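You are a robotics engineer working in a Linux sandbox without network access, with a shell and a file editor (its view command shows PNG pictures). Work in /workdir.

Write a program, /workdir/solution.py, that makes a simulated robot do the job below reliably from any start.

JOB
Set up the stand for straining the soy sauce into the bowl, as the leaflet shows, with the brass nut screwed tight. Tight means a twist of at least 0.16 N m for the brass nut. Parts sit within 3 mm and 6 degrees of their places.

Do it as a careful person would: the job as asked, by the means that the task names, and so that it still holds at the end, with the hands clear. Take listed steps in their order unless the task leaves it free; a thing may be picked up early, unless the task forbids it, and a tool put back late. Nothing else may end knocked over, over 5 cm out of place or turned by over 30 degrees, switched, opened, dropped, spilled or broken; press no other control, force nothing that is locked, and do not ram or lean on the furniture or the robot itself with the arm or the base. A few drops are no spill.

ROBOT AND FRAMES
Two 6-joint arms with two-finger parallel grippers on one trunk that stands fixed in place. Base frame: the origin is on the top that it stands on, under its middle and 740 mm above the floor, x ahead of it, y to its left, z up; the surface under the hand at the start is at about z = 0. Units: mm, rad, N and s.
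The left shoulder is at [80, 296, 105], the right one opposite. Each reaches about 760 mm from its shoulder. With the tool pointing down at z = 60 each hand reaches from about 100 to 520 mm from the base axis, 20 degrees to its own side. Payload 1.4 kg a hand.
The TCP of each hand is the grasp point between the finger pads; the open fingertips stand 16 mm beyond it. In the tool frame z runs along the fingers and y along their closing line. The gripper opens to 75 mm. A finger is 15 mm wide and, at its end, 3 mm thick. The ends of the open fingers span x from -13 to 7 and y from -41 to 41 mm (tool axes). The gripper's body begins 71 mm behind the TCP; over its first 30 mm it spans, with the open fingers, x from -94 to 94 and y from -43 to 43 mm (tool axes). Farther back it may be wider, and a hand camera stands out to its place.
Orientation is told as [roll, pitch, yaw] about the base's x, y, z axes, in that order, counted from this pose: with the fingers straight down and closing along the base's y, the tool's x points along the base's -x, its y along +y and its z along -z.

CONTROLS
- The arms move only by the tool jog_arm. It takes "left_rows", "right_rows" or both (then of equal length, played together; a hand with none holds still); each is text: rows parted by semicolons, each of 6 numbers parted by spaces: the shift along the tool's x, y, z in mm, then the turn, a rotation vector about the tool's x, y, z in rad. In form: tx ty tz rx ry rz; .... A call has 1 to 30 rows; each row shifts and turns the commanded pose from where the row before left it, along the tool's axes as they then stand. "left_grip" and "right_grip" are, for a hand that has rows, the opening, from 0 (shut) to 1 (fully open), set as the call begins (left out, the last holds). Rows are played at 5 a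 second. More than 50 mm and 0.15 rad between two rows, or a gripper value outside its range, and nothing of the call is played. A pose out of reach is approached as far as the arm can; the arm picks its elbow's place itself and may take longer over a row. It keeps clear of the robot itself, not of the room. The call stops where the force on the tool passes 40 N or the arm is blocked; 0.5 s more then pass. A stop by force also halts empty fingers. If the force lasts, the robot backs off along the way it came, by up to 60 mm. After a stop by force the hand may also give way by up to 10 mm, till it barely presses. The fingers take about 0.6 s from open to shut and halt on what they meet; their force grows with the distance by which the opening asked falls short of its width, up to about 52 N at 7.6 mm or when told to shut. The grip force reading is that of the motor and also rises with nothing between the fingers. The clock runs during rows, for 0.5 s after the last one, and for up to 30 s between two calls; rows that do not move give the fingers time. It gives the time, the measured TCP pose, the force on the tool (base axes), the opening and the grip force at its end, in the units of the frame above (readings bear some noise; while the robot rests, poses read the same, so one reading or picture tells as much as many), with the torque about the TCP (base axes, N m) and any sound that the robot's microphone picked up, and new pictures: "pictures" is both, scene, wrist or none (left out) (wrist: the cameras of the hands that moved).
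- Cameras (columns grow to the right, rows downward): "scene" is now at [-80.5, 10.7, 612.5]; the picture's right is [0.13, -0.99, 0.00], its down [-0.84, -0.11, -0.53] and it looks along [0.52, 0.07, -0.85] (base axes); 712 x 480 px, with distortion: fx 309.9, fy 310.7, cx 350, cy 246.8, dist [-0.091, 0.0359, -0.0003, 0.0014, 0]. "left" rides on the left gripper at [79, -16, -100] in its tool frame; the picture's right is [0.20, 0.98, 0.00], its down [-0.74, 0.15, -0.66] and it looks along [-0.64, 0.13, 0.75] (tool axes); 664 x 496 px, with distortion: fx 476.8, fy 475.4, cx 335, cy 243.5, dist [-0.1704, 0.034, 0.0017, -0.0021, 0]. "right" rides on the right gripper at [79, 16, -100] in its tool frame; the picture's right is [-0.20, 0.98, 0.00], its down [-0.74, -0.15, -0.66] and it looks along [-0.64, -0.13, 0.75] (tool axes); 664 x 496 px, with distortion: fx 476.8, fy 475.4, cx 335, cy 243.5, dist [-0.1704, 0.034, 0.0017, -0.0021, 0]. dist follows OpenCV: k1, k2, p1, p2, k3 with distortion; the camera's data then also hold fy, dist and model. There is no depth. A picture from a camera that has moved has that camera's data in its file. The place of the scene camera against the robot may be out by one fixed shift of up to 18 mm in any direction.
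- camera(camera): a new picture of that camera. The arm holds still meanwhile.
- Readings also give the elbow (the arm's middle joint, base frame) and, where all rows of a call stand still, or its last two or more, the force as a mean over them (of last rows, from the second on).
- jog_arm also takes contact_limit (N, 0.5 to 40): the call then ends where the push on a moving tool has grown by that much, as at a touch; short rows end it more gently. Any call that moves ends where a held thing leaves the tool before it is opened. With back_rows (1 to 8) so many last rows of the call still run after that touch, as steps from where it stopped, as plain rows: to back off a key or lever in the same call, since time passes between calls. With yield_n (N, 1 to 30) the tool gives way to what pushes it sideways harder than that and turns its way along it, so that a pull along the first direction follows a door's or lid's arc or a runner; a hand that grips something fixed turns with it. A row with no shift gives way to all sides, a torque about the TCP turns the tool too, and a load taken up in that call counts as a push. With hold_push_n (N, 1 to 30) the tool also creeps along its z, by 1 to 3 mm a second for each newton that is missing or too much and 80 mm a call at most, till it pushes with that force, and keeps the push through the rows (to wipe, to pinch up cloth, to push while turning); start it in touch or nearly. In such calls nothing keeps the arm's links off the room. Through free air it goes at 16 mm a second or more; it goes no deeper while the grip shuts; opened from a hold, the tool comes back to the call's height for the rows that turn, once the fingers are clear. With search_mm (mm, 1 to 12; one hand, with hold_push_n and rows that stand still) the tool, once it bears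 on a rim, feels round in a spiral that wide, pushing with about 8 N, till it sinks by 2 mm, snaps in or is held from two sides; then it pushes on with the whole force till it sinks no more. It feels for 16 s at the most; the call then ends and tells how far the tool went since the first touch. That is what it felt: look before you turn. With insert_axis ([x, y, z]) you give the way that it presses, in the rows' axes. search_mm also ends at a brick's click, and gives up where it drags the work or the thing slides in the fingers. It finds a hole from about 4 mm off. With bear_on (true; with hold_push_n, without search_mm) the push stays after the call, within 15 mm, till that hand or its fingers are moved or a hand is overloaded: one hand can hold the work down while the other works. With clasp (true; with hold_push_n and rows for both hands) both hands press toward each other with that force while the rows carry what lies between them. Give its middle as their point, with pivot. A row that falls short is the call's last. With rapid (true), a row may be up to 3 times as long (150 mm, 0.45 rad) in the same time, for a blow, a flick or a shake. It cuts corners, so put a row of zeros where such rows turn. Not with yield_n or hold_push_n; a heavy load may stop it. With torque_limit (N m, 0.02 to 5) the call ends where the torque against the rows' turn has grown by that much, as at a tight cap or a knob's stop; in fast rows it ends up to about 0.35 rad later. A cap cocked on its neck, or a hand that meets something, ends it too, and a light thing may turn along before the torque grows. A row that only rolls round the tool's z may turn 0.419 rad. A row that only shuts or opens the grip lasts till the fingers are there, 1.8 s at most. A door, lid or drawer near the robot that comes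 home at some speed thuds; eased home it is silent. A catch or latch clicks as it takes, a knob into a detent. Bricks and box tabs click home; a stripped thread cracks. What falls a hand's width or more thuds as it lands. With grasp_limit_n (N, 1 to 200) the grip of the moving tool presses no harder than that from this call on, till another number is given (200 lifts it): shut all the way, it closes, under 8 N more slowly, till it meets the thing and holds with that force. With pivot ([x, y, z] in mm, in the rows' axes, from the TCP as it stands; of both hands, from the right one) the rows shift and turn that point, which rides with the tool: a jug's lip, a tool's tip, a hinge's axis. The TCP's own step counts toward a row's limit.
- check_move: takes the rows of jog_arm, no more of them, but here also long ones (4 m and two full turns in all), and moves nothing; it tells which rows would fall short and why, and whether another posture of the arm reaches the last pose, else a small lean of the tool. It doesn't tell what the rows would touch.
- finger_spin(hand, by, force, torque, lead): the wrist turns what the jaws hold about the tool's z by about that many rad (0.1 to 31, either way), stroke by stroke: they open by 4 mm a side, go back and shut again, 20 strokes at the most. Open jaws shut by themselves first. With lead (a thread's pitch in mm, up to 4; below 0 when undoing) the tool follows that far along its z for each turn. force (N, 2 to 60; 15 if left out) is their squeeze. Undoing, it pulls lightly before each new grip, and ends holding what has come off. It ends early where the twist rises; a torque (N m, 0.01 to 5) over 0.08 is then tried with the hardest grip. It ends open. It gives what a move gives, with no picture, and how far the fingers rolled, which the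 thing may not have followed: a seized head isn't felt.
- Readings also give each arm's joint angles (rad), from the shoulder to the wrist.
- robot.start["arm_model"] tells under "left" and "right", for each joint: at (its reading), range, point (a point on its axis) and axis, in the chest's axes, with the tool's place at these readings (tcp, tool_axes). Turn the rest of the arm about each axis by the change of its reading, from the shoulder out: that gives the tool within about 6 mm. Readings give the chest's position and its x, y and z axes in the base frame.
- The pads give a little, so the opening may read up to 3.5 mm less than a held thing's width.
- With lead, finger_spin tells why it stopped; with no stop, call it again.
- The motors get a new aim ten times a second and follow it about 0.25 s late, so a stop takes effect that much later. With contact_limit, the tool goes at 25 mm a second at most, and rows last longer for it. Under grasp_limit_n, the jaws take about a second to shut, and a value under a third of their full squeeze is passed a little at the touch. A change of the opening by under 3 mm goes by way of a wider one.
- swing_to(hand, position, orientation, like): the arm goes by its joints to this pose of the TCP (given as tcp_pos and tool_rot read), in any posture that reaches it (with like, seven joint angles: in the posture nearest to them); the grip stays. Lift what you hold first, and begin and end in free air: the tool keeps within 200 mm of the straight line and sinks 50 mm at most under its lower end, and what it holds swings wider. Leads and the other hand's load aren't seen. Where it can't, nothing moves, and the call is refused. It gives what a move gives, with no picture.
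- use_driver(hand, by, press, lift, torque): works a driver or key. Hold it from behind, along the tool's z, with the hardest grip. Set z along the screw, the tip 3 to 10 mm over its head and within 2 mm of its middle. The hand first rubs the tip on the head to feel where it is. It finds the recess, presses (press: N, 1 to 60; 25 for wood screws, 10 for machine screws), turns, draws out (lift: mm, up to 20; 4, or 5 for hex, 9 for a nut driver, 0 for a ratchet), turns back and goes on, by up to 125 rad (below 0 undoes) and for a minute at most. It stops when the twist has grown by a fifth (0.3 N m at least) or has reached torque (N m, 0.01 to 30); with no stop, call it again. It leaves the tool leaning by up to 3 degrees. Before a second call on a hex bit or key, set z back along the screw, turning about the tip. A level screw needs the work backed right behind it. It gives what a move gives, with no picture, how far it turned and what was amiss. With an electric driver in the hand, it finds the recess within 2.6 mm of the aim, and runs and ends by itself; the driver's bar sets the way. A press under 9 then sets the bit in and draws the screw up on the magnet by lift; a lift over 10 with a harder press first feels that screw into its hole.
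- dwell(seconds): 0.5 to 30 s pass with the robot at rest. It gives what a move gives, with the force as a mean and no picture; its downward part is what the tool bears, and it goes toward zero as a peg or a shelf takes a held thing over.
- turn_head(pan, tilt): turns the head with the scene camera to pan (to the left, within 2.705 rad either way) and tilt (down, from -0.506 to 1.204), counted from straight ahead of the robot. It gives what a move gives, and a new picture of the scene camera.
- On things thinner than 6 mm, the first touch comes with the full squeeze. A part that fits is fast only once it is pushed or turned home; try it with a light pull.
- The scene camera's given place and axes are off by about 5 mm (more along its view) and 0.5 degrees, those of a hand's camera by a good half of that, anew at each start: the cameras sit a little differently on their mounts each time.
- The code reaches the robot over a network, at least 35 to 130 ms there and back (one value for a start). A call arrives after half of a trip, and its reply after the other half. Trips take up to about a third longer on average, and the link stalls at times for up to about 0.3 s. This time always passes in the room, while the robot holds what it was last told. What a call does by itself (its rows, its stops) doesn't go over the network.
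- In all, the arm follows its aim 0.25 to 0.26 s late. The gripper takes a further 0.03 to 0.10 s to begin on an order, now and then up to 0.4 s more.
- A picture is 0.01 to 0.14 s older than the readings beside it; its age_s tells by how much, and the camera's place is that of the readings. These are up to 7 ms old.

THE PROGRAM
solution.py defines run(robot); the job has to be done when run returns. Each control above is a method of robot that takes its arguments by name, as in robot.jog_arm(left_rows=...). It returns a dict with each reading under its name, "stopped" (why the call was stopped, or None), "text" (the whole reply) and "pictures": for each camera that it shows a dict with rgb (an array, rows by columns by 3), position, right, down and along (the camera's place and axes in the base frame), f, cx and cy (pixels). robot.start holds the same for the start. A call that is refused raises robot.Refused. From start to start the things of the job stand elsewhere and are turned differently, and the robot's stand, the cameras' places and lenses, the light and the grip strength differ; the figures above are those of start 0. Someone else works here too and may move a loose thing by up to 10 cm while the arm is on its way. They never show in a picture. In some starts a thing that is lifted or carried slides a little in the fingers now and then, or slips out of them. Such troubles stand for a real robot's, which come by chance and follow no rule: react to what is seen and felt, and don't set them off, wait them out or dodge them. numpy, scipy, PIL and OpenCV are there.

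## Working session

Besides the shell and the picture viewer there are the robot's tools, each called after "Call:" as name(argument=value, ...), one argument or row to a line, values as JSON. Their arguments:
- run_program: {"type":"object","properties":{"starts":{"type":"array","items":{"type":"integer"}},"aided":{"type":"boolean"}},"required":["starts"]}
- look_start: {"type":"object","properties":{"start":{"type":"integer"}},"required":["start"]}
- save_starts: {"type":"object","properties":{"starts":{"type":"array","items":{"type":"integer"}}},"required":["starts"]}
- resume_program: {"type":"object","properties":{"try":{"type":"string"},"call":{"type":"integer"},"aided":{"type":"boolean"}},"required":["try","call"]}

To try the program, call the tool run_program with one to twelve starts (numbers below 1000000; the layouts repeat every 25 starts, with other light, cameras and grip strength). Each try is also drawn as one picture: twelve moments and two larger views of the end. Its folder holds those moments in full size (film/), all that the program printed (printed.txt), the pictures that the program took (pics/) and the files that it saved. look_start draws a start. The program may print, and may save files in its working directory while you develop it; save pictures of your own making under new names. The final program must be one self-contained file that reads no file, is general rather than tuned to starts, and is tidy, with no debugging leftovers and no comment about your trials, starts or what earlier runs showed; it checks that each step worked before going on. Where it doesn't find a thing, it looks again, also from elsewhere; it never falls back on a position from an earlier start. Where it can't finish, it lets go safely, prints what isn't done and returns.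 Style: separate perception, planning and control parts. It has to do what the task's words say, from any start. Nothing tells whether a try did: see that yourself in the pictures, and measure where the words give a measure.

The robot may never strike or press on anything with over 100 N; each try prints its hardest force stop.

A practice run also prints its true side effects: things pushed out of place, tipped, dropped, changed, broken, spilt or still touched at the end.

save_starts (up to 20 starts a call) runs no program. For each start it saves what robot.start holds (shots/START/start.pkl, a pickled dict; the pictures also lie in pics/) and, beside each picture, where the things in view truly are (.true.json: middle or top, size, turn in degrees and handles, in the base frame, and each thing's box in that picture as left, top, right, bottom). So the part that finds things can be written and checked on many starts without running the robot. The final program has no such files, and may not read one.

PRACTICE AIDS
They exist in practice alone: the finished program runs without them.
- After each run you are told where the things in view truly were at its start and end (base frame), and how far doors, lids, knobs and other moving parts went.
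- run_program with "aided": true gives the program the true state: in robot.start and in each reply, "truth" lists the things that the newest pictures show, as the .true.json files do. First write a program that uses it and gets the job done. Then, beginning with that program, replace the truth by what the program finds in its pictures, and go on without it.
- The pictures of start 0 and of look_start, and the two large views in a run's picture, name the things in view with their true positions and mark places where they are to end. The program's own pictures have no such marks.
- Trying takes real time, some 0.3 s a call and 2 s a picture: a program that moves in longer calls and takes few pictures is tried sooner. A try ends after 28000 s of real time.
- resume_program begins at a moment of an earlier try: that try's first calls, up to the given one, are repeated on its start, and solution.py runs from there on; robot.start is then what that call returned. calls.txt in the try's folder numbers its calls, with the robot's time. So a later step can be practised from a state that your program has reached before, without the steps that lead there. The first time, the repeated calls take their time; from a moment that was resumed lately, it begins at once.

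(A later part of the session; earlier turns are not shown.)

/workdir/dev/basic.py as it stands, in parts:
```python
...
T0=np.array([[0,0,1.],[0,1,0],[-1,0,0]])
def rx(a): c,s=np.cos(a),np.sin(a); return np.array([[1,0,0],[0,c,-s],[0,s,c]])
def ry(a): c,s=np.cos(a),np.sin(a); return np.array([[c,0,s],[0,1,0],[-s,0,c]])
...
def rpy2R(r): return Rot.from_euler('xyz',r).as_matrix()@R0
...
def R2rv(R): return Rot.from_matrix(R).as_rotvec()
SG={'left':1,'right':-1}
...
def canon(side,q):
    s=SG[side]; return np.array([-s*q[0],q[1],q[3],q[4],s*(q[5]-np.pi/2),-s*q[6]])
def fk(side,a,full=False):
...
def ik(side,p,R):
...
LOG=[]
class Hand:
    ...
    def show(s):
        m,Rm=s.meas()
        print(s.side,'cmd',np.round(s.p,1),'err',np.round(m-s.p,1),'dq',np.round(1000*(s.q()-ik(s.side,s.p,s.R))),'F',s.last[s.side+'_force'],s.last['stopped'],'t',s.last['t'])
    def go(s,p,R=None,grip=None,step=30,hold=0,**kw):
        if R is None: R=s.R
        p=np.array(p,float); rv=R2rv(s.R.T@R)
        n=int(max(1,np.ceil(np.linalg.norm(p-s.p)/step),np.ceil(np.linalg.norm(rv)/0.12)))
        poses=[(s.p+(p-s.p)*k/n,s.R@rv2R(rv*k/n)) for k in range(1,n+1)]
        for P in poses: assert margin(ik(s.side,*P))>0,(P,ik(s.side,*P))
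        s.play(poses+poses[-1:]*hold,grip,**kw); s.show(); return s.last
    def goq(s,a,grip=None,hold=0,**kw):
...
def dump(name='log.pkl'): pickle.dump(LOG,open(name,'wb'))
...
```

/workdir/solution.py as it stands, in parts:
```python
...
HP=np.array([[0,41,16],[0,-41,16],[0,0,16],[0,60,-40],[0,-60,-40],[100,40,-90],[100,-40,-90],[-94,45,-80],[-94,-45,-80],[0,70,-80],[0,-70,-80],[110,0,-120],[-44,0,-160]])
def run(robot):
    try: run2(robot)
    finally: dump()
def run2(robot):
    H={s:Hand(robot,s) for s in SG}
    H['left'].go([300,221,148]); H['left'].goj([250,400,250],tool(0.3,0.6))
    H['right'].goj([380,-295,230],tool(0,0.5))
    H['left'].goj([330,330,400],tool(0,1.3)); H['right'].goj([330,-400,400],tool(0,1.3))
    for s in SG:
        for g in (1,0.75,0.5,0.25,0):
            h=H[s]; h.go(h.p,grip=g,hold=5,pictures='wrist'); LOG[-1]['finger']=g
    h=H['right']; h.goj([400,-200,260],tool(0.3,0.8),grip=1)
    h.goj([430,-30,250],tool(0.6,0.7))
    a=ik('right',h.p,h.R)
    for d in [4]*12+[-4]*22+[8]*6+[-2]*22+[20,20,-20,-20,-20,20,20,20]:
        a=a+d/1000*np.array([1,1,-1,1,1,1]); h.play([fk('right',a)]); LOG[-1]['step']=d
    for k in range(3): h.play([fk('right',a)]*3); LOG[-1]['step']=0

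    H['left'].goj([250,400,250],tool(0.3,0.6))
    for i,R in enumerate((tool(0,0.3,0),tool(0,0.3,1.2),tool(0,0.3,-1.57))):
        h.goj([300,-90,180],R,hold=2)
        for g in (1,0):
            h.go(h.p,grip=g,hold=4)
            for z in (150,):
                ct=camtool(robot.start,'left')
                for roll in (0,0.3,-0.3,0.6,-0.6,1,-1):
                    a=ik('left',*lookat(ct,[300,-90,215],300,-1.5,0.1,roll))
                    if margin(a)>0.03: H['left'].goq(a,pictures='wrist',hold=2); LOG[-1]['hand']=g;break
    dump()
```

```bash
cd /workdir/dev && python3 - <<'E'
from basic import *
np.set_printoptions(precision=1)
L=pickle.load(open('../runs/010_start0/log.pkl','rb'))
for e in L:
    if 'step' in e:
        p,R=e['cmd']; r=e['rep']; pm=np.array(r['right_tcp_pos']); Rm=rpy2R(r['right_tool_rot'])
        q=canon('right',r['right_joint angles']); pf,Rf=fk('right',q)
        print(e['step'],r['t'],pm-p,1000*R2rv(Rm@R.T),'|',pf-pm,1000*R2rv(Rf@Rm.T),np.round(1000*q).astype(int))
E
```

```text
4 32.6 [ 0.8 -3.3  3.2] [  7.  -17.2   3.8] | [-0.1  0.4 -0.4] [-0.8  1.   0.2] [ 634  328 1042 1059  -16   21]
4 33.4 [ 1.6 -4.7  2.7] [  4.1 -15.8  -0.5] | [-0.  -0.2 -0.1] [-1.8 -1.  -0.3] [ 635  332 1038 1065  -16   24]
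4 34.2 [ 0.8 -3.4  3.5] [  3.9 -21.   -2.1] | [0.2 0.3 0.2] [ 0.6 -0.4  1.4] [ 644  335 1033 1066  -16   31]
4 35.0 [ 2.1 -4.4  4.1] [  2.8 -20.8  -4.7] | [-0.2  0.4 -0.5] [-1.8  1.7  0.8] [ 646  344 1021 1077  -14   35]
4 35.8 [ 3.  -4.9  4. ] [ -1.9 -20.8  -5.8] | [-0.   0.1 -0.4] [-1.1 -0.2 -0. ] [ 649  351 1012 1084  -14   37]
4 36.5 [ 2.9 -5.   4.4] [ -2.4 -21.5  -5.4] | [-0.4  0.   0.3] [ 0.1 -0.3  1. ] [ 653  354 1005 1091   -9   40]
4 37.3 [ 2.1 -4.6  4.8] [ -1.5 -22.6  -4.4] | [-0.  -0.2 -0.3] [-0.6  0.8  1. ] [ 658  356 1005 1093   -5   44]
4 38.0 [ 1.9 -4.9  5.3] [  0.5 -26.6  -4. ] | [-0.   0.1 -0. ] [-1.7  0.2  1.2] [ 663  356 1005 1093   -3   47]
4 38.8 [ 2.4 -5.4  6.3] [  3.1 -30.2  -2.9] | [-0.3  0.2 -0.2] [-0.9  1.3  1.6] [ 665  356 1005 1093    4   49]
4 39.5 [ 2.4 -4.8  2.9] [ -3.2 -20.5  -6.8] | [0.2 0.  0.2] [ 0.5 -0.9 -0.5] [ 670  368  998 1101    4   59]
4 40.3 [ 2.7 -5.   4.6] [ -0.9 -22.1  -5.2] | [ 0.3 -0.1  0.3] [ 1.  -1.  -0.7] [ 672  372  988 1108   11   61]
4 41.0 [ 2.3 -5.3  5.5] [  2.1 -23.1  -4.9] | [ 0.3 -0.1 -0.4] [ 0.   1.5 -0.1] [ 675  374  986 1112   18   65]
-4 41.8 [ 0.6 -3.1  4.7] [  5.1 -15.6   0.6] | [ 0.4 -0.2 -0.4] [-1.3  0.6 -2.3] [ 675  374  986 1112   18   65]
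-4 42.6 [-0.8 -1.3  3.9] [  6.2 -10.6   2.7] | [ 0.2  0.1 -0.5] [-1.5  1.5  0.5] [ 675  374  986 1112   18   63]
-4 43.3 [-1.7  0.4  4. ] [ 8.4 -6.   3.4] | [ 0.2  0.2 -0.4] [-1.3  0.3  0.9] [ 674  374  983 1112   16   63]
-4 44.2 [-2.5  1.5  3.5] [10.2 -0.7  4.1] | [ 0.4 -0.4  0.2] [ 0.   0.  -0.5] [ 670  372  983 1112   16   63]
-4 45.0 [-3.7  3.3  2.6] [12.1  6.   7.5] | [-0.  -0.1 -0.8] [-2.5  3.1 -0.5] [ 670  374  983 1114   16   63]
-4 45.7 [-4.5  4.7  2.1] [9.5 9.5 6.6] | [ 0.6 -0.4 -1. ] [ 0.3  2.2 -1.3] [ 668  374  983 1112   11   63]
-4 46.5 [-4.3  4.8  1.1] [ 6.4 12.6  7. ] | [-0.2  0.1  0. ] [ 0.5 -0.9 -0.5] [ 667  372  983 1112    4   59]
-4 47.3 [-3.8  4.2 -0. ] [ 5.8 17.5  3.9] | [-0.1 -0.1 -0. ] [-0.2 -0.4  0.1] [ 660  372  984 1112    2   56]
-4 48.0 [-4.1  3.9 -5.4] [-1.5 28.5  2.9] | [0.  0.1 0.2] [-0.6 -1.2  1. ] [ 656  372  998 1107   -2   52]
-4 48.8 [-2.6  3.7 -6. ] [-1.5 31.2  3.2] | [-0.3  0.  -0.2] [-0.3 -1.3  0.4] [ 649  372 1000 1103   -3   47]
-4 49.6 [-2.6  4.8 -8.1] [-2.1 33.4  2.9] | [-0.2  0.1 -0.1] [0.2 1.3 1.5] [ 646  372 1005 1098   -5   45]
-4 50.5 [-2.6  5.  -9. ] [-7.6 34.7  2.7] | [ 0.1 -0.2 -0. ] [-0.3  0.3 -1.5] [ 644  372 1005 1098  -16   42]
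-4 51.3 [-2.6  5.  -9.3] [-7.7 33.6  2.2] | [-0.1  0.5 -0.1] [0.7 0.7 1.5] [ 641  367 1012 1091  -19   37]
-4 52.0 [-2.1  4.4 -9.2] [-6.4 33.3  2.9] | [0.3 0.2 0. ] [0.4 0.4 0.7] [ 634  363 1016 1086  -21   31]
-4 52.8 [-2.6  5.6 -9.9] [-6.  38.4  3.5] | [ 0.2  0.2 -0.2] [-0.1 -0.   0.5] [ 632  363 1016 1086  -24   30]
-4 53.5 [-2.8  5.3 -7.8] [-0.6 33.6  2.9] | [ 0.1 -0.2 -0.4] [-1.3  1.5 -1.4] [ 627  353 1023 1080  -28   28]
-4 54.5 [-2.1  4.9 -8.7] [-5.8 34.8  1.7] | [ 0.1 -0.1 -0.3] [-1.1  0.3  0.2] [ 623  353 1023 1079  -35   21]
-4 55.3 [-2.4  5.6 -8.8] [-6.  37.   5.4] | [-0.   0.  -0.5] [-0.   1.1 -0.5] [ 620  351 1025 1077  -36   17]
-4 56.0 [-2.4  4.4 -8. ] [-3.4 33.7  2.5] | [-0.2  0.1  0.6] [ 1.6 -0.2 -0.3] [ 614  340 1033 1070  -40   14]
-4 56.8 [-1.9  5.  -8.6] [-4.7 34.9  2.9] | [-0.4 -0.1 -0.1] [-0.4  1.   0.5] [ 611  340 1035 1068  -45    9]
-4 57.5 [-2.1  5.4 -8.5] [-5.  33.3  3.7] | [ 0.1  0.3 -0.8] [-0.7 -0.3 -0.2] [ 609  335 1044 1058  -52    5]
-4 58.3 [-1.   5.2 -9. ] [-3.1 34.1  2.1] | [-0.4  0.1  0. ] [0.8 0.9 0.4] [ 602  333 1044 1056  -52    2]
8 59.1 [ 1.   1.3 -7.3] [-7.7 21.9 -2.6] | [-0.4 -0.  -0.3] [-0.4  1.3 -0.3] [ 604  333 1045 1056  -52    2]
8 59.8 [ 2.4 -1.5 -5.6] [-13.3  10.   -5.8] | [ 0.2 -0.7 -0.2] [ 0.1  0.5 -1.3] [ 607  333 1045 1056  -52    2]
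8 60.6 [ 3.7 -4.2 -4. ] [-16.3  -0.3  -7.4] | [-0.2  0.  -0.1] [ 0.  -0.9 -0.4] [ 613  333 1045 1056  -50    3]
8 61.4 [ 3.7 -4.7 -2.4] [-16.6 -10.2  -2.9] | [-0.1 -0.1 -0.1] [ 0.  -0.9  0.6] [ 621  333 1045 1056  -43    3]
8 62.1 [ 3.6 -4.7  0.6] [-10.6 -19.5  -3.8] | [-0.2  0.1  0.7] [ 1.2 -1.5  1.3] [ 630  333 1038 1059  -36   12]
8 62.9 [ 2.4 -5.   2.6] [ -3.5 -21.   -3.2] | [-0.4 -0.1 -0.1] [0.2 0.3 0. ] [ 637  333 1037 1065  -24   23]
-2 63.8 [ 0.9 -3.3  3. ] [  1.9 -17.2  -1.3] | [ 0.3 -0.2  0.4] [ 0.1 -1.   1. ] [ 637  333 1033 1066  -21   24]
-2 64.6 [-0.3 -2.7  3.6] [  1.8 -12.3   0.5] | [0.4 0.1 0. ] [ 0.1 -1.   1. ] [ 637  335 1026 1073  -21   24]
-2 65.4 [-1.  -1.8  3.2] [ 1.6 -9.9  1.9] | [ 0.1 -0.  -0.2] [-0.5  1.   0.6] [ 637  335 1026 1075  -22   24]
-2 66.1 [-1.4 -1.2  2.7] [ 2.7 -6.6  2.7] | [ 0.3 -0.3 -0.1] [-0.5  1.  -0.4] [ 635  335 1026 1075  -22   24]
-2 66.9 [-1.9 -0.3  2.5] [ 3.8 -3.4  2.5] | [ 0.1 -0.1 -0.3] [-0.5  1.   1.6] [ 635  335 1026 1075  -22   24]
-2 67.7 [-2.   0.1  2. ] [ 4.9 -0.2  2.3] | [ 0.1  0.6 -0.1] [ 0.7 -0.6  2.6] [ 634  335 1026 1073  -22   24]
-2 68.4 [-2.5  0.9  1.5] [6.  3.1 4. ] | [0.3 0.2 0. ] [ 0.7 -0.6  0.6] [ 632  335 1026 1073  -22   24]
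-2 69.2 [-3.1  1.8  1.2] [4.  4.1 4.6] | [-0.2  0.4  0.8] [ 2.6 -1.8  1.3] [ 634  333 1026 1073  -26   24]
-2 69.9 [-3.4  2.4  0.6] [5.2 7.4 4.4] | [0.4 0.2 0.2] [ 0.2 -1.1 -0. ] [ 632  335 1026 1073  -28   24]
-2 70.7 [-4.   3.4  0.1] [ 6.3 10.6  6.1] | [0.3 0.2 0.2] [-0.4 -1.5  0.7] [ 632  335 1026 1073  -28   23]
-2 71.5 [-4.5  4.2 -0.3] [ 7.5 13.8  7.9] | [0.1 0.5 0.2] [-0.4 -1.5  0.7] [ 632  335 1026 1073  -28   23]
-2 72.2 [-4.6  4.3 -0.9] [ 8.1 16.6  8.1] | [ 0.3 -0.3  0.5] [-0.4 -1.5 -2.3] [ 628  333 1028 1073  -29   23]
-2 73.0 [-4.6  4.8 -1.4] [ 5.7 19.7  5.3] | [-0.2  0.   0.5] [ 2.  -2.3  1. ] [ 628  333 1028 1073  -31   23]
-2 73.7 [-4.3  3.8 -2. ] [ 6.9 22.9  5.1] | [0.1 0.4 0.7] [ 2.  -2.4 -2. ] [ 623  333 1028 1073  -31   23]
-2 74.5 [-4.2  4.2 -6.1] [-0.3 26.4  1. ] | [0.1 0.1 0.4] [ 1.  -0.8  0.9] [ 623  333 1042 1066  -38   21]
-2 75.2 [-4.5  4.9 -6.4] [-0.3 28.7  1.5] | [ 0.3 -0.3  0.3] [ 1.2 -0.6  1.7] [ 621  333 1042 1066  -38   19]
-2 76.0 [-3.3  3.6 -7. ] [ 0.3 31.4  2.6] | [-0.2  0.1  0.4] [ 0.2 -1.2 -0.4] [ 616  333 1042 1066  -38   16]
-2 76.8 [-2.9  4.8 -6.6] [ 0.5 27.9  5.6] | [ 0.2 -0.2  0.2] [ 0.7 -0.6  1.1] [ 614  333 1042 1061  -38   10]
-2 77.5 [-2.5  5.  -7.1] [ 1.2 30.6  5.7] | [-0.5  0.  -0.5] [-1.   0.6  0.4] [ 613  333 1044 1061  -40   10]
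-2 78.3 [-2.6  4.8 -7.3] [-4.4 29.1  2.3] | [ 0.1  0.3 -0.4] [ 0.9 -0.6  0.5] [ 613  333 1044 1059  -49    9]
-2 79.1 [-2.3  4.9 -7.9] [-5.  31.   3.2] | [-0.2  0.4 -0.2] [ 1.  -0.4  0.3] [ 611  333 1044 1059  -50    7]
-2 80.0 [-2.7  5.5 -9.5] [-3.8 31.6  3.7] | [ 0.2 -0.2  0.4] [-0.7 -0.3 -0.2] [ 609  330 1051 1054  -52    5]
20 80.8 [ 2.4 -3.3 -5. ] [-13.7   2.8  -8.1] | [ 0.4 -0.4  0.2] [ 0.3 -2.1 -1. ] [ 614  330 1052 1052  -49    7]
20 81.5 [ 2.6 -5.1  3.2] [ -6.6 -24.2  -7.2] | [ 0.6 -0.1 -0.6] [-0.4 -0.4  0.4] [ 634  332 1037 1061  -35   19]
-20 82.3 [-3.6  4.1 -0.9] [ 6.6 10.7  4.2] | [-0.2  0.2 -0.6] [-2.   0.9 -0.3] [ 630  332 1035 1066  -35   23]
-20 83.0 [-3.2  5.  -5. ] [ 2.3 32.1  3.4] | [-0.  -0.2  0. ] [-0.2 -1.3  0. ] [ 607  330 1035 1066  -47    7]
-20 83.8 [-3.4  5.6 -9.4] [ 1.  41.   2.2] | [-0.   0.1  0.1] [-0.1 -1.3  0.2] [ 588  312 1066 1042  -66   -9]
20 84.6 [ 2.5 -3.8 -3.6] [-10.9   1.1 -12.9] | [ 0.2 -0.5  0.2] [ 0.4 -0.9 -1.1] [ 593  309 1068 1035  -70   -9]
20 85.3 [ 1.9 -4.7  2.4] [ -6.7 -22.9  -5.2] | [-0.   0.4  0.6] [ 2.6 -1.3  1.2] [ 616  309 1061 1038  -52    0]
20 86.1 [ 2.9 -4.7  3.3] [ -6.8 -27.9  -8.2] | [ 0.1 -0.2  0.1] [0.9 0.5 1.7] [ 635  330 1038 1059  -36   19]
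0 87.2 [ 1.3 -4.5  2.5] [ -4.6 -19.1  -7.3] | [0.1 0.4 0.2] [-0.3 -0.4  1. ] [ 637  332 1035 1066  -33   24]
0 88.4 [ 1.3 -4.4  2.6] [ -4.6 -19.1  -7.3] | [0.1 0.3 0.1] [-0.3 -0.4  1. ] [ 637  332 1035 1066  -33   24]
0 89.5 [ 1.3 -4.2  2.7] [ -4.6 -19.1  -7.3] | [ 0.1  0.1 -0. ] [-0.3 -0.4  1. ] [ 637  332 1035 1066  -33   24]
```

```bash
cd /workdir && df -h . | tail -1 && python3 - <<'E'
b=open('dev/basic.py').read().replace("; s.show(); return","; return")
open('solution.py','w').write(b+'''
def run(robot):
    try: run2(robot)
    finally: dump()
def both(robot,H,tg,grip=None,**kw):
    a0={s:ik(s,H[s].p,H[s].R) for s in SG}; n=1
    while True:
        P={s:[fk(s,a0[s]+(tg[s]-a0[s])*k/n) for k in range(n+1)] for s in SG}
        if all(np.linalg.norm(A[0]-B[0])<45 and np.linalg.norm(R2rv(A[1].T@B[1]))<0.14 for s in SG for A,B in zip(P[s],P[s][1:])): break
        n+=1
    a={}
    for s in SG:
        Q=P[s]+P[s][-1:]*3
        a[s+'_rows']=';'.join(' '.join(f'{v:.5f}' for v in np.r_[A[1].T@(B[0]-A[0]),R2rv(A[1].T@B[1])]) for A,B in zip(Q,Q[1:]))
        H[s].p,H[s].R=Q[-1]
        if grip is not None: a[s+'_grip']=grip
    r=robot.jog_arm(**a,**kw); LOG.append(dict(rep=r,cmd={s:(H[s].p,H[s].R) for s in SG}))
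    if r['stopped']: print(r['stopped'])
def run2(robot):
    LOG.append(dict(rep=robot.start))
    H={s:Hand(robot,s) for s in SG}
    both(robot,H,{s:H[s].q()-[0,.6,0,0,0,0] for s in SG})
    park={s:np.array([0,-.6,1.45,.7,0,0]) for s in SG}
    both(robot,H,park,pictures='wrist')
    both(robot,H,park,grip=0.3,pictures='wrist')
    for pan in (-.6,0,.6):
        LOG.append(dict(rep=robot.turn_head(pan=pan,tilt=1.0)))
''')
E
```

```text
/dev/vda        252G  1.7G   80G   3% /
```

Call:
run_program(
  starts=[0,1,2,3,4,5,6,7,8,9,10,11],
  aided=true,
)

```text
start 0: the program ran to its end; ended at 11 s after 6 calls; force stops 0; side effects: none; picture: runs/011_start0/film.png
truly, at the start (base frame, mm): catch bowl middle [133.0, -111.0, 21.0], turned -105.0 degrees; square post middle [450.0, 235.0, 113.0], turned -90.0 degrees; ring arm middle [359.0, 466.0, 29.0], turned 22.0 degrees; steel funnel middle [465.0, -66.0, 47.0], turned 143.0 degrees; gauze disc middle [451.0, -296.0, 24.0], turned 18.0 degrees; red spacer middle [496.0, 170.0, 10.0], turned -70.0 degrees; ring arm middle [363.0, 315.0, 30.0], turned -90.0 degrees; strainer cup middle [280.0, -116.0, 30.0], turned 90.0 degrees; seed basket middle [240.0, -355.0, 17.0], turned -18.0 degrees; brass nut middle [240.0, 325.0, 17.0], turned 39.0 degrees; teal t-shirt middle [437.0, -435.0, 41.0]; blue board middle [365.0, -180.0, 16.0], turned -90.0 degrees; green board middle [365.0, 320.0, 17.0], turned -90.0 degrees; washing tub middle [445.0, -440.0, 35.0], turned 0.0 degrees; slate base middle [360.0, 70.0, 30.0], turned -90.0 degrees; blue straining cloth middle [591.0, 332.0, 15.0]
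truly, at the end (base frame, mm): catch bowl middle [133.0, -111.0, 21.0], turned -105.0 degrees; square post middle [450.0, 235.0, 113.0], turned -90.0 degrees; ring arm middle [359.0, 466.0, 29.0], turned 22.0 degrees; steel funnel middle [465.0, -66.0, 47.0], turned 143.0 degrees; gauze disc middle [451.0, -296.0, 24.0], turned 18.0 degrees; red spacer middle [496.0, 170.0, 10.0], turned -70.0 degrees; ring arm middle [363.0, 315.0, 30.0], turned -90.0 degrees; strainer cup middle [280.0, -116.0, 30.0], turned 90.0 degrees; seed basket middle [240.0, -355.0, 17.0], turned -18.0 degrees; brass nut middle [240.0, 325.0, 17.0], turned 39.0 degrees

start 1: the program ran to its end; ended at 12 s after 6 calls; force stops 0; side effects: none; picture: runs/011_start1/film.png
truly, at the start (base frame, mm): catch bowl middle [444.0, -259.0, 29.0], turned 75.0 degrees; square post middle [450.0, 235.0, 113.0], turned -90.0 degrees; ring arm middle [402.0, 458.0, 30.0], turned 128.0 degrees; steel funnel middle [459.0, -71.0, 47.0], turned -145.0 degrees; gauze disc middle [248.0, -290.0, 24.0], turned 37.0 degrees; red spacer middle [219.0, 100.0, 10.0], turned -72.0 degrees; ring arm middle [363.0, 315.0, 30.0], turned -90.0 degrees; strainer cup middle [196.0, -151.0, 22.0], turned -148.0 degrees; seed basket middle [469.0, -157.0, 25.0], turned -88.0 degrees; brass nut middle [397.0, 179.0, 12.0], turned 39.0 degrees; green board middle [365.0, 320.0, 17.0], turned -90.0 degrees; teal t-shirt middle [437.0, -435.0, 41.0]; blue board middle [369.0, -177.0, 16.0], turned -92.0 degrees; washing tub middle [445.0, -440.0, 35.0], turned 0.0 degrees; slate base middle [360.0, 70.0, 30.0], turned -90.0 degrees; straining stand leaflet middle [620.0, -120.0, 133.0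], turned -90.0 degrees
truly, at the end (base frame, mm): catch bowl middle [444.0, -259.0, 29.0], turned 75.0 degrees; square post middle [450.0, 235.0, 113.0], turned -90.0 degrees; ring arm middle [402.0, 458.0, 30.0], turned 128.0 degrees; steel funnel middle [459.0, -71.0, 47.0], turned -145.0 degrees; gauze disc middle [248.0, -290.0, 24.0], turned 37.0 degrees; red spacer middle [219.0, 100.0, 10.0], turned -72.0 degrees; ring arm middle [363.0, 315.0, 30.0], turned -90.0 degrees; strainer cup middle [196.0, -151.0, 22.0], turned -148.0 degrees; seed basket middle [469.0, -157.0, 25.0], turned -88.0 degrees; brass nut middle [397.0, 179.0, 12.0], turned 39.0 degrees

start 2: the program ran to its end; ended at 11 s after 6 calls; force stops 0; side effects: none; picture: runs/011_start2/film.png
truly, at the start (base frame, mm): catch bowl middle [438.0, -262.0, 29.0], turned 14.0 degrees; square post middle [434.0, 246.0, 113.0], turned -88.0 degrees; ring arm middle [348.0, 432.0, 30.0], turned -82.0 degrees; steel funnel middle [458.0, -57.0, 47.0], turned -14.0 degrees; gauze disc middle [364.0, -84.0, 24.0], turned 24.0 degrees; red spacer middle [228.0, 166.0, 12.0], turned 89.0 degrees; ring arm middle [343.0, 323.0, 30.0], turned -88.0 degrees; strainer cup middle [194.0, -178.0, 22.0], turned -144.0 degrees; seed basket middle [315.0, -288.0, 25.0], turned -55.0 degrees; brass nut middle [206.0, 85.0, 9.0], turned 40.0 degrees; green board middle [346.0, 328.0, 17.0], turned -88.0 degrees; blue board middle [365.0, -180.0, 16.0], turned -90.0 degrees; teal t-shirt middle [437.0, -435.0, 41.0]; washing tub middle [445.0, -440.0, 35.0], turned 0.0 degrees; slate base middle [360.0, 70.0, 30.0], turned -90.0 degrees; straining stand leaflet middle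 [618.0, -104.0, 133.0], turned -88.0 degrees
truly, at the end (base frame, mm): catch bowl middle [438.0, -262.0, 29.0], turned 14.0 degrees; square post middle [434.0, 246.0, 113.0], turned -88.0 degrees; ring arm middle [348.0, 432.0, 30.0], turned -82.0 degrees; steel funnel middle [458.0, -57.0, 47.0], turned -14.0 degrees; gauze disc middle [364.0, -84.0, 24.0], turned 24.0 degrees; red spacer middle [228.0, 166.0, 12.0], turned 89.0 degrees; ring arm middle [343.0, 323.0, 30.0], turned -88.0 degrees; strainer cup middle [194.0, -178.0, 22.0], turned -144.0 degrees; seed basket middle [315.0, -288.0, 25.0], turned -55.0 degrees; brass nut middle [206.0, 85.0, 9.0], turned 40.0 degrees

start 3: the program ran to its end; ended at 11 s after 6 calls; force stops 0; side effects: none; picture: runs/011_start3/film.png
truly, at the start (base frame, mm): catch bowl middle [426.0, -319.0, 29.0], turned 39.0 degrees; square post middle [441.0, 139.0, 113.0], turned -86.0 degrees; ring arm middle [378.0, 360.0, 29.0], turned 103.0 degrees; steel funnel middle [454.0, -182.0, 47.0], turned -175.0 degrees; gauze disc middle [159.0, -139.0, 16.0], turned 32.0 degrees; red spacer middle [215.0, -15.0, 10.0], turned 13.0 degrees; ring arm middle [348.0, 213.0, 30.0], turned -86.0 degrees; strainer cup middle [303.0, -243.0, 30.0], turned -103.0 degrees; seed basket middle [221.0, -403.0, 22.0], turned -164.0 degrees; brass nut middle [369.0, 101.0, 17.0], turned -119.0 degrees; blue board middle [365.0, -280.0, 16.0], turned -90.0 degrees; green board middle [350.0, 218.0, 17.0], turned -86.0 degrees; straining stand leaflet middle [620.0, -220.0, 133.0], turned -90.0 degrees; blue straining cloth middle [591.0, 232.0, 15.0]; teal t-shirt middle [437.0, -535.0, 41.0]; washing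 tub middle [445.0, -540.0, 35.0], turned 0.0 degrees
truly, at the end (base frame, mm): catch bowl middle [426.0, -319.0, 29.0], turned 39.0 degrees; square post middle [441.0, 139.0, 113.0], turned -86.0 degrees; ring arm middle [378.0, 360.0, 29.0], turned 103.0 degrees; steel funnel middle [454.0, -182.0, 47.0], turned -175.0 degrees; gauze disc middle [159.0, -139.0, 16.0], turned 32.0 degrees; red spacer middle [215.0, -15.0, 10.0], turned 13.0 degrees; ring arm middle [348.0, 213.0, 30.0], turned -86.0 degrees; strainer cup middle [303.0, -243.0, 30.0], turned -103.0 degrees; seed basket middle [221.0, -403.0, 22.0], turned -164.0 degrees; brass nut middle [369.0, 101.0, 17.0], turned -119.0 degrees

start 4: the program ran to its end; ended at 11 s after 6 calls; force stops 0; side effects: none; picture: runs/011_start4/film.png
truly, at the start (base frame, mm): catch bowl middle [393.0, -350.0, 29.0], turned 90.0 degrees; square post middle [450.0, 135.0, 113.0], turned -90.0 degrees; ring arm middle [318.0, 362.0, 30.0], turned 145.0 degrees; steel funnel middle [186.0, -87.0, 39.0], turned -157.0 degrees; gauze disc middle [191.0, 26.0, 16.0], turned -47.0 degrees; red spacer middle [447.0, 80.0, 15.0], turned -80.0 degrees; ring arm middle [363.0, 215.0, 30.0], turned -90.0 degrees; strainer cup middle [373.0, -208.0, 30.0], turned 179.0 degrees; seed basket middle [162.0, -241.0, 17.0], turned -54.0 degrees; brass nut middle [240.0, 105.0, 17.0], turned -32.0 degrees; blue board middle [374.0, -291.0, 16.0], turned -89.0 degrees; green board middle [365.0, 220.0, 17.0], turned -90.0 degrees; blue straining cloth middle [591.0, 232.0, 15.0]; straining stand leaflet middle [624.0, -217.0, 133.0], turned -89.0 degrees; teal t-shirt middle [437.0, -535.0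, 41.0]; washing tub middle [445.0, -540.0, 35.0], turned 0.0 degrees
truly, at the end (base frame, mm): catch bowl middle [393.0, -350.0, 29.0], turned 90.0 degrees; square post middle [450.0, 135.0, 113.0], turned -90.0 degrees; ring arm middle [318.0, 362.0, 30.0], turned 145.0 degrees; steel funnel middle [186.0, -87.0, 39.0], turned -157.0 degrees; gauze disc middle [191.0, 26.0, 16.0], turned -47.0 degrees; red spacer middle [447.0, 80.0, 15.0], turned -80.0 degrees; ring arm middle [363.0, 215.0, 30.0], turned -90.0 degrees; strainer cup middle [373.0, -208.0, 30.0], turned 179.0 degrees; seed basket middle [162.0, -241.0, 17.0], turned -54.0 degrees; brass nut middle [240.0, 105.0, 17.0], turned -32.0 degrees

start 5: the program ran to its end; ended at 12 s after 6 calls; force stops 0; side effects: none; picture: runs/011_start5/film.png
truly, at the start (base frame, mm): catch bowl middle [420.0, -35.0, 29.0], turned -90.0 degrees; square post middle [420.0, 459.0, 113.0], turned -84.0 degrees; ring arm middle [343.0, 682.0, 28.0], turned 114.0 degrees; steel funnel middle [363.0, 75.0, 47.0], turned -16.0 degrees; gauze disc middle [294.0, -81.0, 24.0], turned 147.0 degrees; red spacer middle [515.0, 334.0, 10.0], turned 59.0 degrees; ring arm middle [324.0, 529.0, 30.0], turned -84.0 degrees; strainer cup middle [201.0, 124.0, 19.0], turned 164.0 degrees; seed basket middle [174.0, -89.0, 17.0], turned 74.0 degrees; brass nut middle [333.0, 397.0, 13.0], turned -64.0 degrees; teal t-shirt middle [437.0, -235.0, 41.0]; slate base middle [360.0, 270.0, 30.0], turned -90.0 degrees; washing tub middle [445.0, -240.0, 35.0], turned 0.0 degrees; green board middle [326.0, 534.0, 17.0], turned -84.0 degrees; blue board middle [365.0, 20.0, 16.0], turned -90.0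 degrees; straining stand leaflet middle [620.0, 80.0, 133.0], turned -90.0 degrees
truly, at the end (base frame, mm): catch bowl middle [420.0, -35.0, 29.0], turned -90.0 degrees; square post middle [420.0, 459.0, 113.0], turned -84.0 degrees; ring arm middle [343.0, 682.0, 28.0], turned 114.0 degrees; steel funnel middle [363.0, 75.0, 47.0], turned -16.0 degrees; gauze disc middle [294.0, -81.0, 24.0], turned 147.0 degrees; red spacer middle [515.0, 334.0, 10.0], turned 59.0 degrees; ring arm middle [324.0, 529.0, 30.0], turned -84.0 degrees; strainer cup middle [201.0, 124.0, 19.0], turned 164.0 degrees; seed basket middle [174.0, -89.0, 17.0], turned 74.0 degrees; brass nut middle [333.0, 397.0, 13.0], turned -64.0 degrees

start 6: the program ran to its end; ended at 11 s after 6 calls; force stops 0; side effects: none; picture: runs/011_start6/film.png
truly, at the start (base frame, mm): catch bowl middle [420.0, -435.0, 29.0], turned -90.0 degrees; square post middle [450.0, 35.0, 113.0], turned -90.0 degrees; ring arm middle [295.0, 228.0, 30.0], turned -69.0 degrees; steel funnel middle [140.0, -433.0, 39.0], turned 177.0 degrees; gauze disc middle [324.0, -332.0, 24.0], turned 74.0 degrees; red spacer middle [319.0, 14.0, 18.0], turned 149.0 degrees; ring arm middle [201.0, 45.0, 27.0], turned -34.0 degrees; strainer cup middle [176.0, -247.0, 22.0], turned 71.0 degrees; seed basket middle [316.0, -410.0, 25.0], turned 5.0 degrees; brass nut middle [478.0, 304.0, 9.0], turned -136.0 degrees; blue board middle [365.0, -380.0, 16.0], turned -90.0 degrees; slate base middle [360.0, -130.0, 30.0], turned -90.0 degrees; green board middle [365.0, 120.0, 17.0], turned -90.0 degrees; straining stand leaflet middle [620.0, -320.0, 133.0], turned -90.0 degrees; white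 muslin middle [631.0, 327.0, 17.0]; blue straining cloth middle [591.0, 132.0, 15.0]
truly, at the end (base frame, mm): square post middle [450.0, 35.0, 113.0], turned -90.0 degrees; ring arm middle [295.0, 228.0, 30.0], turned -69.0 degrees; gauze disc middle [324.0, -332.0, 24.0], turned 74.0 degrees; red spacer middle [319.0, 14.0, 18.0], turned 149.0 degrees; ring arm middle [201.0, 45.0, 27.0], turned -34.0 degrees; strainer cup middle [176.0, -247.0, 22.0], turned 71.0 degrees; brass nut middle [478.0, 304.0, 9.0], turned -136.0 degrees

start 7: the program ran to its end; ended at 11 s after 6 calls; force stops 0; side effects: none; picture: runs/011_start7/film.png
truly, at the start (base frame, mm): catch bowl middle [384.0, -162.0, 29.0], turned -109.0 degrees; square post middle [450.0, 235.0, 113.0], turned -90.0 degrees; ring arm middle [376.0, 560.0, 22.0], turned 122.0 degrees; steel funnel middle [263.0, -347.0, 20.0], turned 120.0 degrees; gauze disc middle [197.0, 78.0, 16.0], turned 66.0 degrees; red spacer middle [185.0, 168.0, 10.0], turned 108.0 degrees; ring arm middle [371.0, 336.0, 30.0], turned 1.0 degrees; strainer cup middle [144.0, -96.0, 22.0], turned -115.0 degrees; seed basket middle [225.0, -225.0, 23.0], turned 83.0 degrees; brass nut middle [259.0, 183.0, 13.0], turned 13.0 degrees; green board middle [365.0, 320.0, 17.0], turned -90.0 degrees; teal t-shirt middle [437.0, -435.0, 41.0]; blue board middle [365.0, -180.0, 16.0], turned -90.0 degrees; washing tub middle [445.0, -440.0, 35.0], turned 0.0 degrees; slate base middle [360.0, 70.0, 30.0], turned -90.0 degrees; straining stand leaflet middle [621.0, -114.0, 133.0], turned -90.0 degrees
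truly, at the end (base frame, mm): catch bowl middle [384.0, -162.0, 29.0], turned -109.0 degrees; square post middle [450.0, 235.0, 113.0], turned -90.0 degrees; ring arm middle [376.0, 560.0, 22.0], turned 122.0 degrees; steel funnel middle [263.0, -347.0, 20.0], turned 120.0 degrees; gauze disc middle [197.0, 78.0, 16.0], turned 66.0 degrees; red spacer middle [185.0, 168.0, 10.0], turned 108.0 degrees; ring arm middle [371.0, 336.0, 30.0], turned 1.0 degrees; strainer cup middle [144.0, -96.0, 22.0], turned -115.0 degrees; seed basket middle [225.0, -225.0, 23.0], turned 83.0 degrees; brass nut middle [259.0, 183.0, 13.0], turned 13.0 degrees

start 8: the program ran to its end; ended at 12 s after 6 calls; force stops 0; side effects: none; picture: runs/011_start8/film.png
truly, at the start (base frame, mm): catch bowl middle [420.0, -485.0, 29.0], turned -90.0 degrees; square post middle [450.0, -15.0, 113.0], turned -90.0 degrees; ring arm middle [295.0, 186.0, 30.0], turned -122.0 degrees; steel funnel middle [447.0, -333.0, 47.0], turned 135.0 degrees; gauze disc middle [351.0, -328.0, 24.0], turned 98.0 degrees; red spacer middle [192.0, 1.0, 10.0], turned 7.0 degrees; ring arm middle [363.0, 65.0, 30.0], turned -90.0 degrees; strainer cup middle [220.0, -465.0, 30.0], turned -137.0 degrees; seed basket middle [246.0, -595.0, 17.0], turned -58.0 degrees; brass nut middle [398.0, 1.0, 17.0], turned -75.0 degrees; slate base middle [360.0, -180.0, 30.0], turned -90.0 degrees; blue board middle [365.0, -430.0, 16.0], turned -90.0 degrees; straining stand leaflet middle [610.0, -364.0, 133.0], turned -89.0 degrees; green board middle [365.0, 70.0, 17.0], turned -90.0 degrees; white muslin middle [631.0, 277.0, 17.0]; blue straining cloth middle [591.0, 82.0, 15.0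]
truly, at the end (base frame, mm): square post middle [450.0, -15.0, 113.0], turned -90.0 degrees; ring arm middle [295.0, 186.0, 30.0], turned -122.0 degrees; steel funnel middle [447.0, -333.0, 47.0], turned 135.0 degrees; gauze disc middle [351.0, -328.0, 24.0], turned 98.0 degrees; red spacer middle [192.0, 1.0, 10.0], turned 7.0 degrees; ring arm middle [363.0, 65.0, 30.0], turned -90.0 degrees; brass nut middle [398.0, 1.0, 17.0], turned -75.0 degrees

start 9: the program ran to its end; ended at 12 s after 6 calls; force stops 0; side effects: none; picture: runs/011_start9/film.png
truly, at the start (base frame, mm): catch bowl middle [437.0, -299.0, 29.0], turned -104.0 degrees; square post middle [450.0, 135.0, 113.0], turned -90.0 degrees; ring arm middle [365.0, 330.0, 30.0], turned -74.0 degrees; steel funnel middle [374.0, -169.0, 47.0], turned -157.0 degrees; gauze disc middle [160.0, -257.0, 16.0], turned -3.0 degrees; red spacer middle [250.0, 138.0, 18.0], turned -93.0 degrees; ring arm middle [363.0, 215.0, 30.0], turned -90.0 degrees; strainer cup middle [206.0, -153.0, 22.0], turned 2.0 degrees; seed basket middle [236.0, -403.0, 25.0], turned 27.0 degrees; brass nut middle [198.0, 92.0, 9.0], turned 79.0 degrees; blue board middle [365.0, -280.0, 16.0], turned -90.0 degrees; green board middle [365.0, 220.0, 17.0], turned -90.0 degrees; blue straining cloth middle [591.0, 232.0, 15.0]; straining stand leaflet middle [622.0, -215.0, 133.0], turned -89.0 degrees; teal t-shirt middle [437.0, -535.0, 41.0]; washing tub middle [445.0, -540.0, 35.0], turned 0.0 degrees
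truly, at the end (base frame, mm): catch bowl middle [437.0, -299.0, 29.0], turned -104.0 degrees; square post middle [450.0, 135.0, 113.0], turned -90.0 degrees; ring arm middle [365.0, 330.0, 30.0], turned -74.0 degrees; steel funnel middle [374.0, -169.0, 47.0], turned -157.0 degrees; gauze disc middle [160.0, -257.0, 16.0], turned -3.0 degrees; red spacer middle [250.0, 138.0, 18.0], turned -93.0 degrees; ring arm middle [363.0, 215.0, 30.0], turned -90.0 degrees; strainer cup middle [206.0, -153.0, 22.0], turned 2.0 degrees; seed basket middle [236.0, -403.0, 25.0], turned 27.0 degrees; brass nut middle [198.0, 92.0, 9.0], turned 79.0 degrees

start 10: the program ran to its end; ended at 11 s after 6 calls; force stops 0; side effects: none; picture: runs/011_start10/film.png
truly, at the start (base frame, mm): catch bowl middle [388.0, -326.0, 29.0], turned 19.0 degrees; square post middle [415.0, 156.0, 113.0], turned -92.0 degrees; ring arm middle [366.0, 375.0, 30.0], turned -168.0 degrees; steel funnel middle [440.0, -210.0, 47.0], turned -90.0 degrees; gauze disc middle [365.0, -184.0, 24.0], turned -96.0 degrees; red spacer middle [546.0, 64.0, 10.0], turned -130.0 degrees; ring arm middle [330.0, 239.0, 30.0], turned -92.0 degrees; strainer cup middle [205.0, -348.0, 22.0], turned 95.0 degrees; seed basket middle [265.0, -174.0, 25.0], turned 140.0 degrees; brass nut middle [192.0, -135.0, 9.0], turned -19.0 degrees; blue board middle [365.0, -280.0, 16.0], turned -90.0 degrees; green board middle [333.0, 244.0, 17.0], turned -92.0 degrees; blue straining cloth middle [591.0, 232.0, 15.0]; straining stand leaflet middle [620.0, -220.0, 133.0], turned -90.0 degrees; teal t-shirt middle [437.0, -535.0, 41.0]; washing tub middle [445.0, -540.0, 35.0], turned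 0.0 degrees
truly, at the end (base frame, mm): catch bowl middle [388.0, -326.0, 29.0], turned 19.0 degrees; square post middle [415.0, 156.0, 113.0], turned -92.0 degrees; ring arm middle [366.0, 375.0, 30.0], turned -168.0 degrees; steel funnel middle [440.0, -210.0, 47.0], turned -90.0 degrees; gauze disc middle [365.0, -184.0, 24.0], turned -96.0 degrees; red spacer middle [546.0, 64.0, 10.0], turned -130.0 degrees; ring arm middle [330.0, 239.0, 30.0], turned -92.0 degrees; strainer cup middle [205.0, -348.0, 22.0], turned 95.0 degrees; seed basket middle [265.0, -174.0, 25.0], turned 140.0 degrees; brass nut middle [192.0, -135.0, 9.0], turned -19.0 degrees

start 11: the program ran to its end; ended at 11 s after 6 calls; force stops 0; side effects: none; picture: runs/011_start11/film.png
truly, at the start (base frame, mm): catch bowl middle [426.0, -521.0, 29.0], turned 171.0 degrees; square post middle [437.0, -15.0, 113.0], turned -90.0 degrees; ring arm middle [323.0, 265.0, 22.0], turned -125.0 degrees; steel funnel middle [432.0, -328.0, 47.0], turned 14.0 degrees; gauze disc middle [186.0, -222.0, 16.0], turned -135.0 degrees; red spacer middle [525.0, -94.0, 10.0], turned -68.0 degrees; ring arm middle [217.0, 83.0, 30.0], turned -115.0 degrees; strainer cup middle [245.0, -354.0, 34.0], turned -19.0 degrees; seed basket middle [243.0, -558.0, 25.0], turned -114.0 degrees; brass nut middle [179.0, -115.0, 9.0], turned -173.0 degrees; slate base middle [360.0, -180.0, 30.0], turned -90.0 degrees; blue board middle [365.0, -430.0, 16.0], turned -90.0 degrees; straining stand leaflet middle [620.0, -370.0, 133.0], turned -90.0 degrees; white muslin middle [631.0, 277.0, 17.0]; green board middle [351.0, 69.0, 17.0], turned -90.0 degrees; blue straining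 cloth middle [591.0, 82.0, 15.0]
truly, at the end (base frame, mm): square post middle [437.0, -15.0, 113.0], turned -90.0 degrees; ring arm middle [323.0, 265.0, 22.0], turned -125.0 degrees; steel funnel middle [432.0, -328.0, 47.0], turned 14.0 degrees; gauze disc middle [186.0, -222.0, 16.0], turned -135.0 degrees; red spacer middle [525.0, -94.0, 10.0], turned -68.0 degrees; ring arm middle [217.0, 83.0, 30.0], turned -115.0 degrees; strainer cup middle [245.0, -354.0, 34.0], turned -19.0 degrees; brass nut middle [179.0, -115.0, 9.0], turned -173.0 degrees
```

```bash
cd /workdir; ls -la --time-style=full-iso runs/*/log.pkl runs/*/solution.py | tail -26
```

```text
-rw-r--r-- 1 agent agent 16037204 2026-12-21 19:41:18.203825078 +0000 runs/010_start0/log.pkl
-rw-r--r-- 1 agent agent     6144 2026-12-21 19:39:25.321399286 +0000 runs/010_start0/solution.py
-rw-r--r-- 1 agent agent 10062268 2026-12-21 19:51:07.787496856 +0000 runs/011_start0/log.pkl
-rw-r--r-- 1 agent agent     5943 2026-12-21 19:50:52.494541143 +0000 runs/011_start0/solution.py
-rw-r--r-- 1 agent agent 10062084 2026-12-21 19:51:31.503497673 +0000 runs/011_start1/log.pkl
-rw-r--r-- 1 agent agent     5943 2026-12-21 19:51:16.557796407 +0000 runs/011_start1/solution.py
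-rw-r--r-- 1 agent agent 10062351 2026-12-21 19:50:45.891496101 +0000 runs/011_start10/log.pkl
-rw-r--r-- 1 agent agent     5943 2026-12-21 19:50:26.305455097 +0000 runs/011_start10/solution.py
-rw-r--r-- 1 agent agent 10061792 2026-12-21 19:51:25.475497465 +0000 runs/011_start11/log.pkl
-rw-r--r-- 1 agent agent     5943 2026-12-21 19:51:11.266738661 +0000 runs/011_start11/solution.py
-rw-r--r-- 1 agent agent 10062221 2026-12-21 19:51:26.435497499 +0000 runs/011_start2/log.pkl
-rw-r--r-- 1 agent agent     5943 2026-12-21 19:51:11.376869301 +0000 runs/011_start2/solution.py
-rw-r--r-- 1 agent agent 10062355 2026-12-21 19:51:27.975497552 +0000 runs/011_start3/log.pkl
-rw-r--r-- 1 agent agent     5943 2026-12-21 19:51:12.595323743 +0000 runs/011_start3/solution.py
-rw-r--r-- 1 agent agent 10062348 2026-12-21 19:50:43.967496035 +0000 runs/011_start4/log.pkl
-rw-r--r-- 1 agent agent     5943 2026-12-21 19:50:26.424165650 +0000 runs/011_start4/solution.py
-rw-r--r-- 1 agent agent 10061781 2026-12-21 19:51:15.159497110 +0000 runs/011_start5/log.pkl
-rw-r--r-- 1 agent agent     5943 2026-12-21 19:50:57.094359470 +0000 runs/011_start5/solution.py
-rw-r--r-- 1 agent agent 10061931 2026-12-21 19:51:08.587496883 +0000 runs/011_start6/log.pkl
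-rw-r--r-- 1 agent agent     5943 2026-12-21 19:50:53.287033852 +0000 runs/011_start6/solution.py
-rw-r--r-- 1 agent agent 10062056 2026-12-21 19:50:44.931496068 +0000 runs/011_start7/log.pkl
-rw-r--r-- 1 agent agent     5943 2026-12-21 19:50:26.025675966 +0000 runs/011_start7/solution.py
-rw-r--r-- 1 agent agent 10061928 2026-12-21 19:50:46.031496106 +0000 runs/011_start8/log.pkl
-rw-r--r-- 1 agent agent     5943 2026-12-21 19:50:26.558804497 +0000 runs/011_start8/solution.py
-rw-r--r-- 1 agent agent 10062349 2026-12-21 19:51:09.591496918 +0000 runs/011_start9/log.pkl
-rw-r--r-- 1 agent agent     5943 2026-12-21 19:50:53.496875835 +0000 runs/011_start9/solution.py
```

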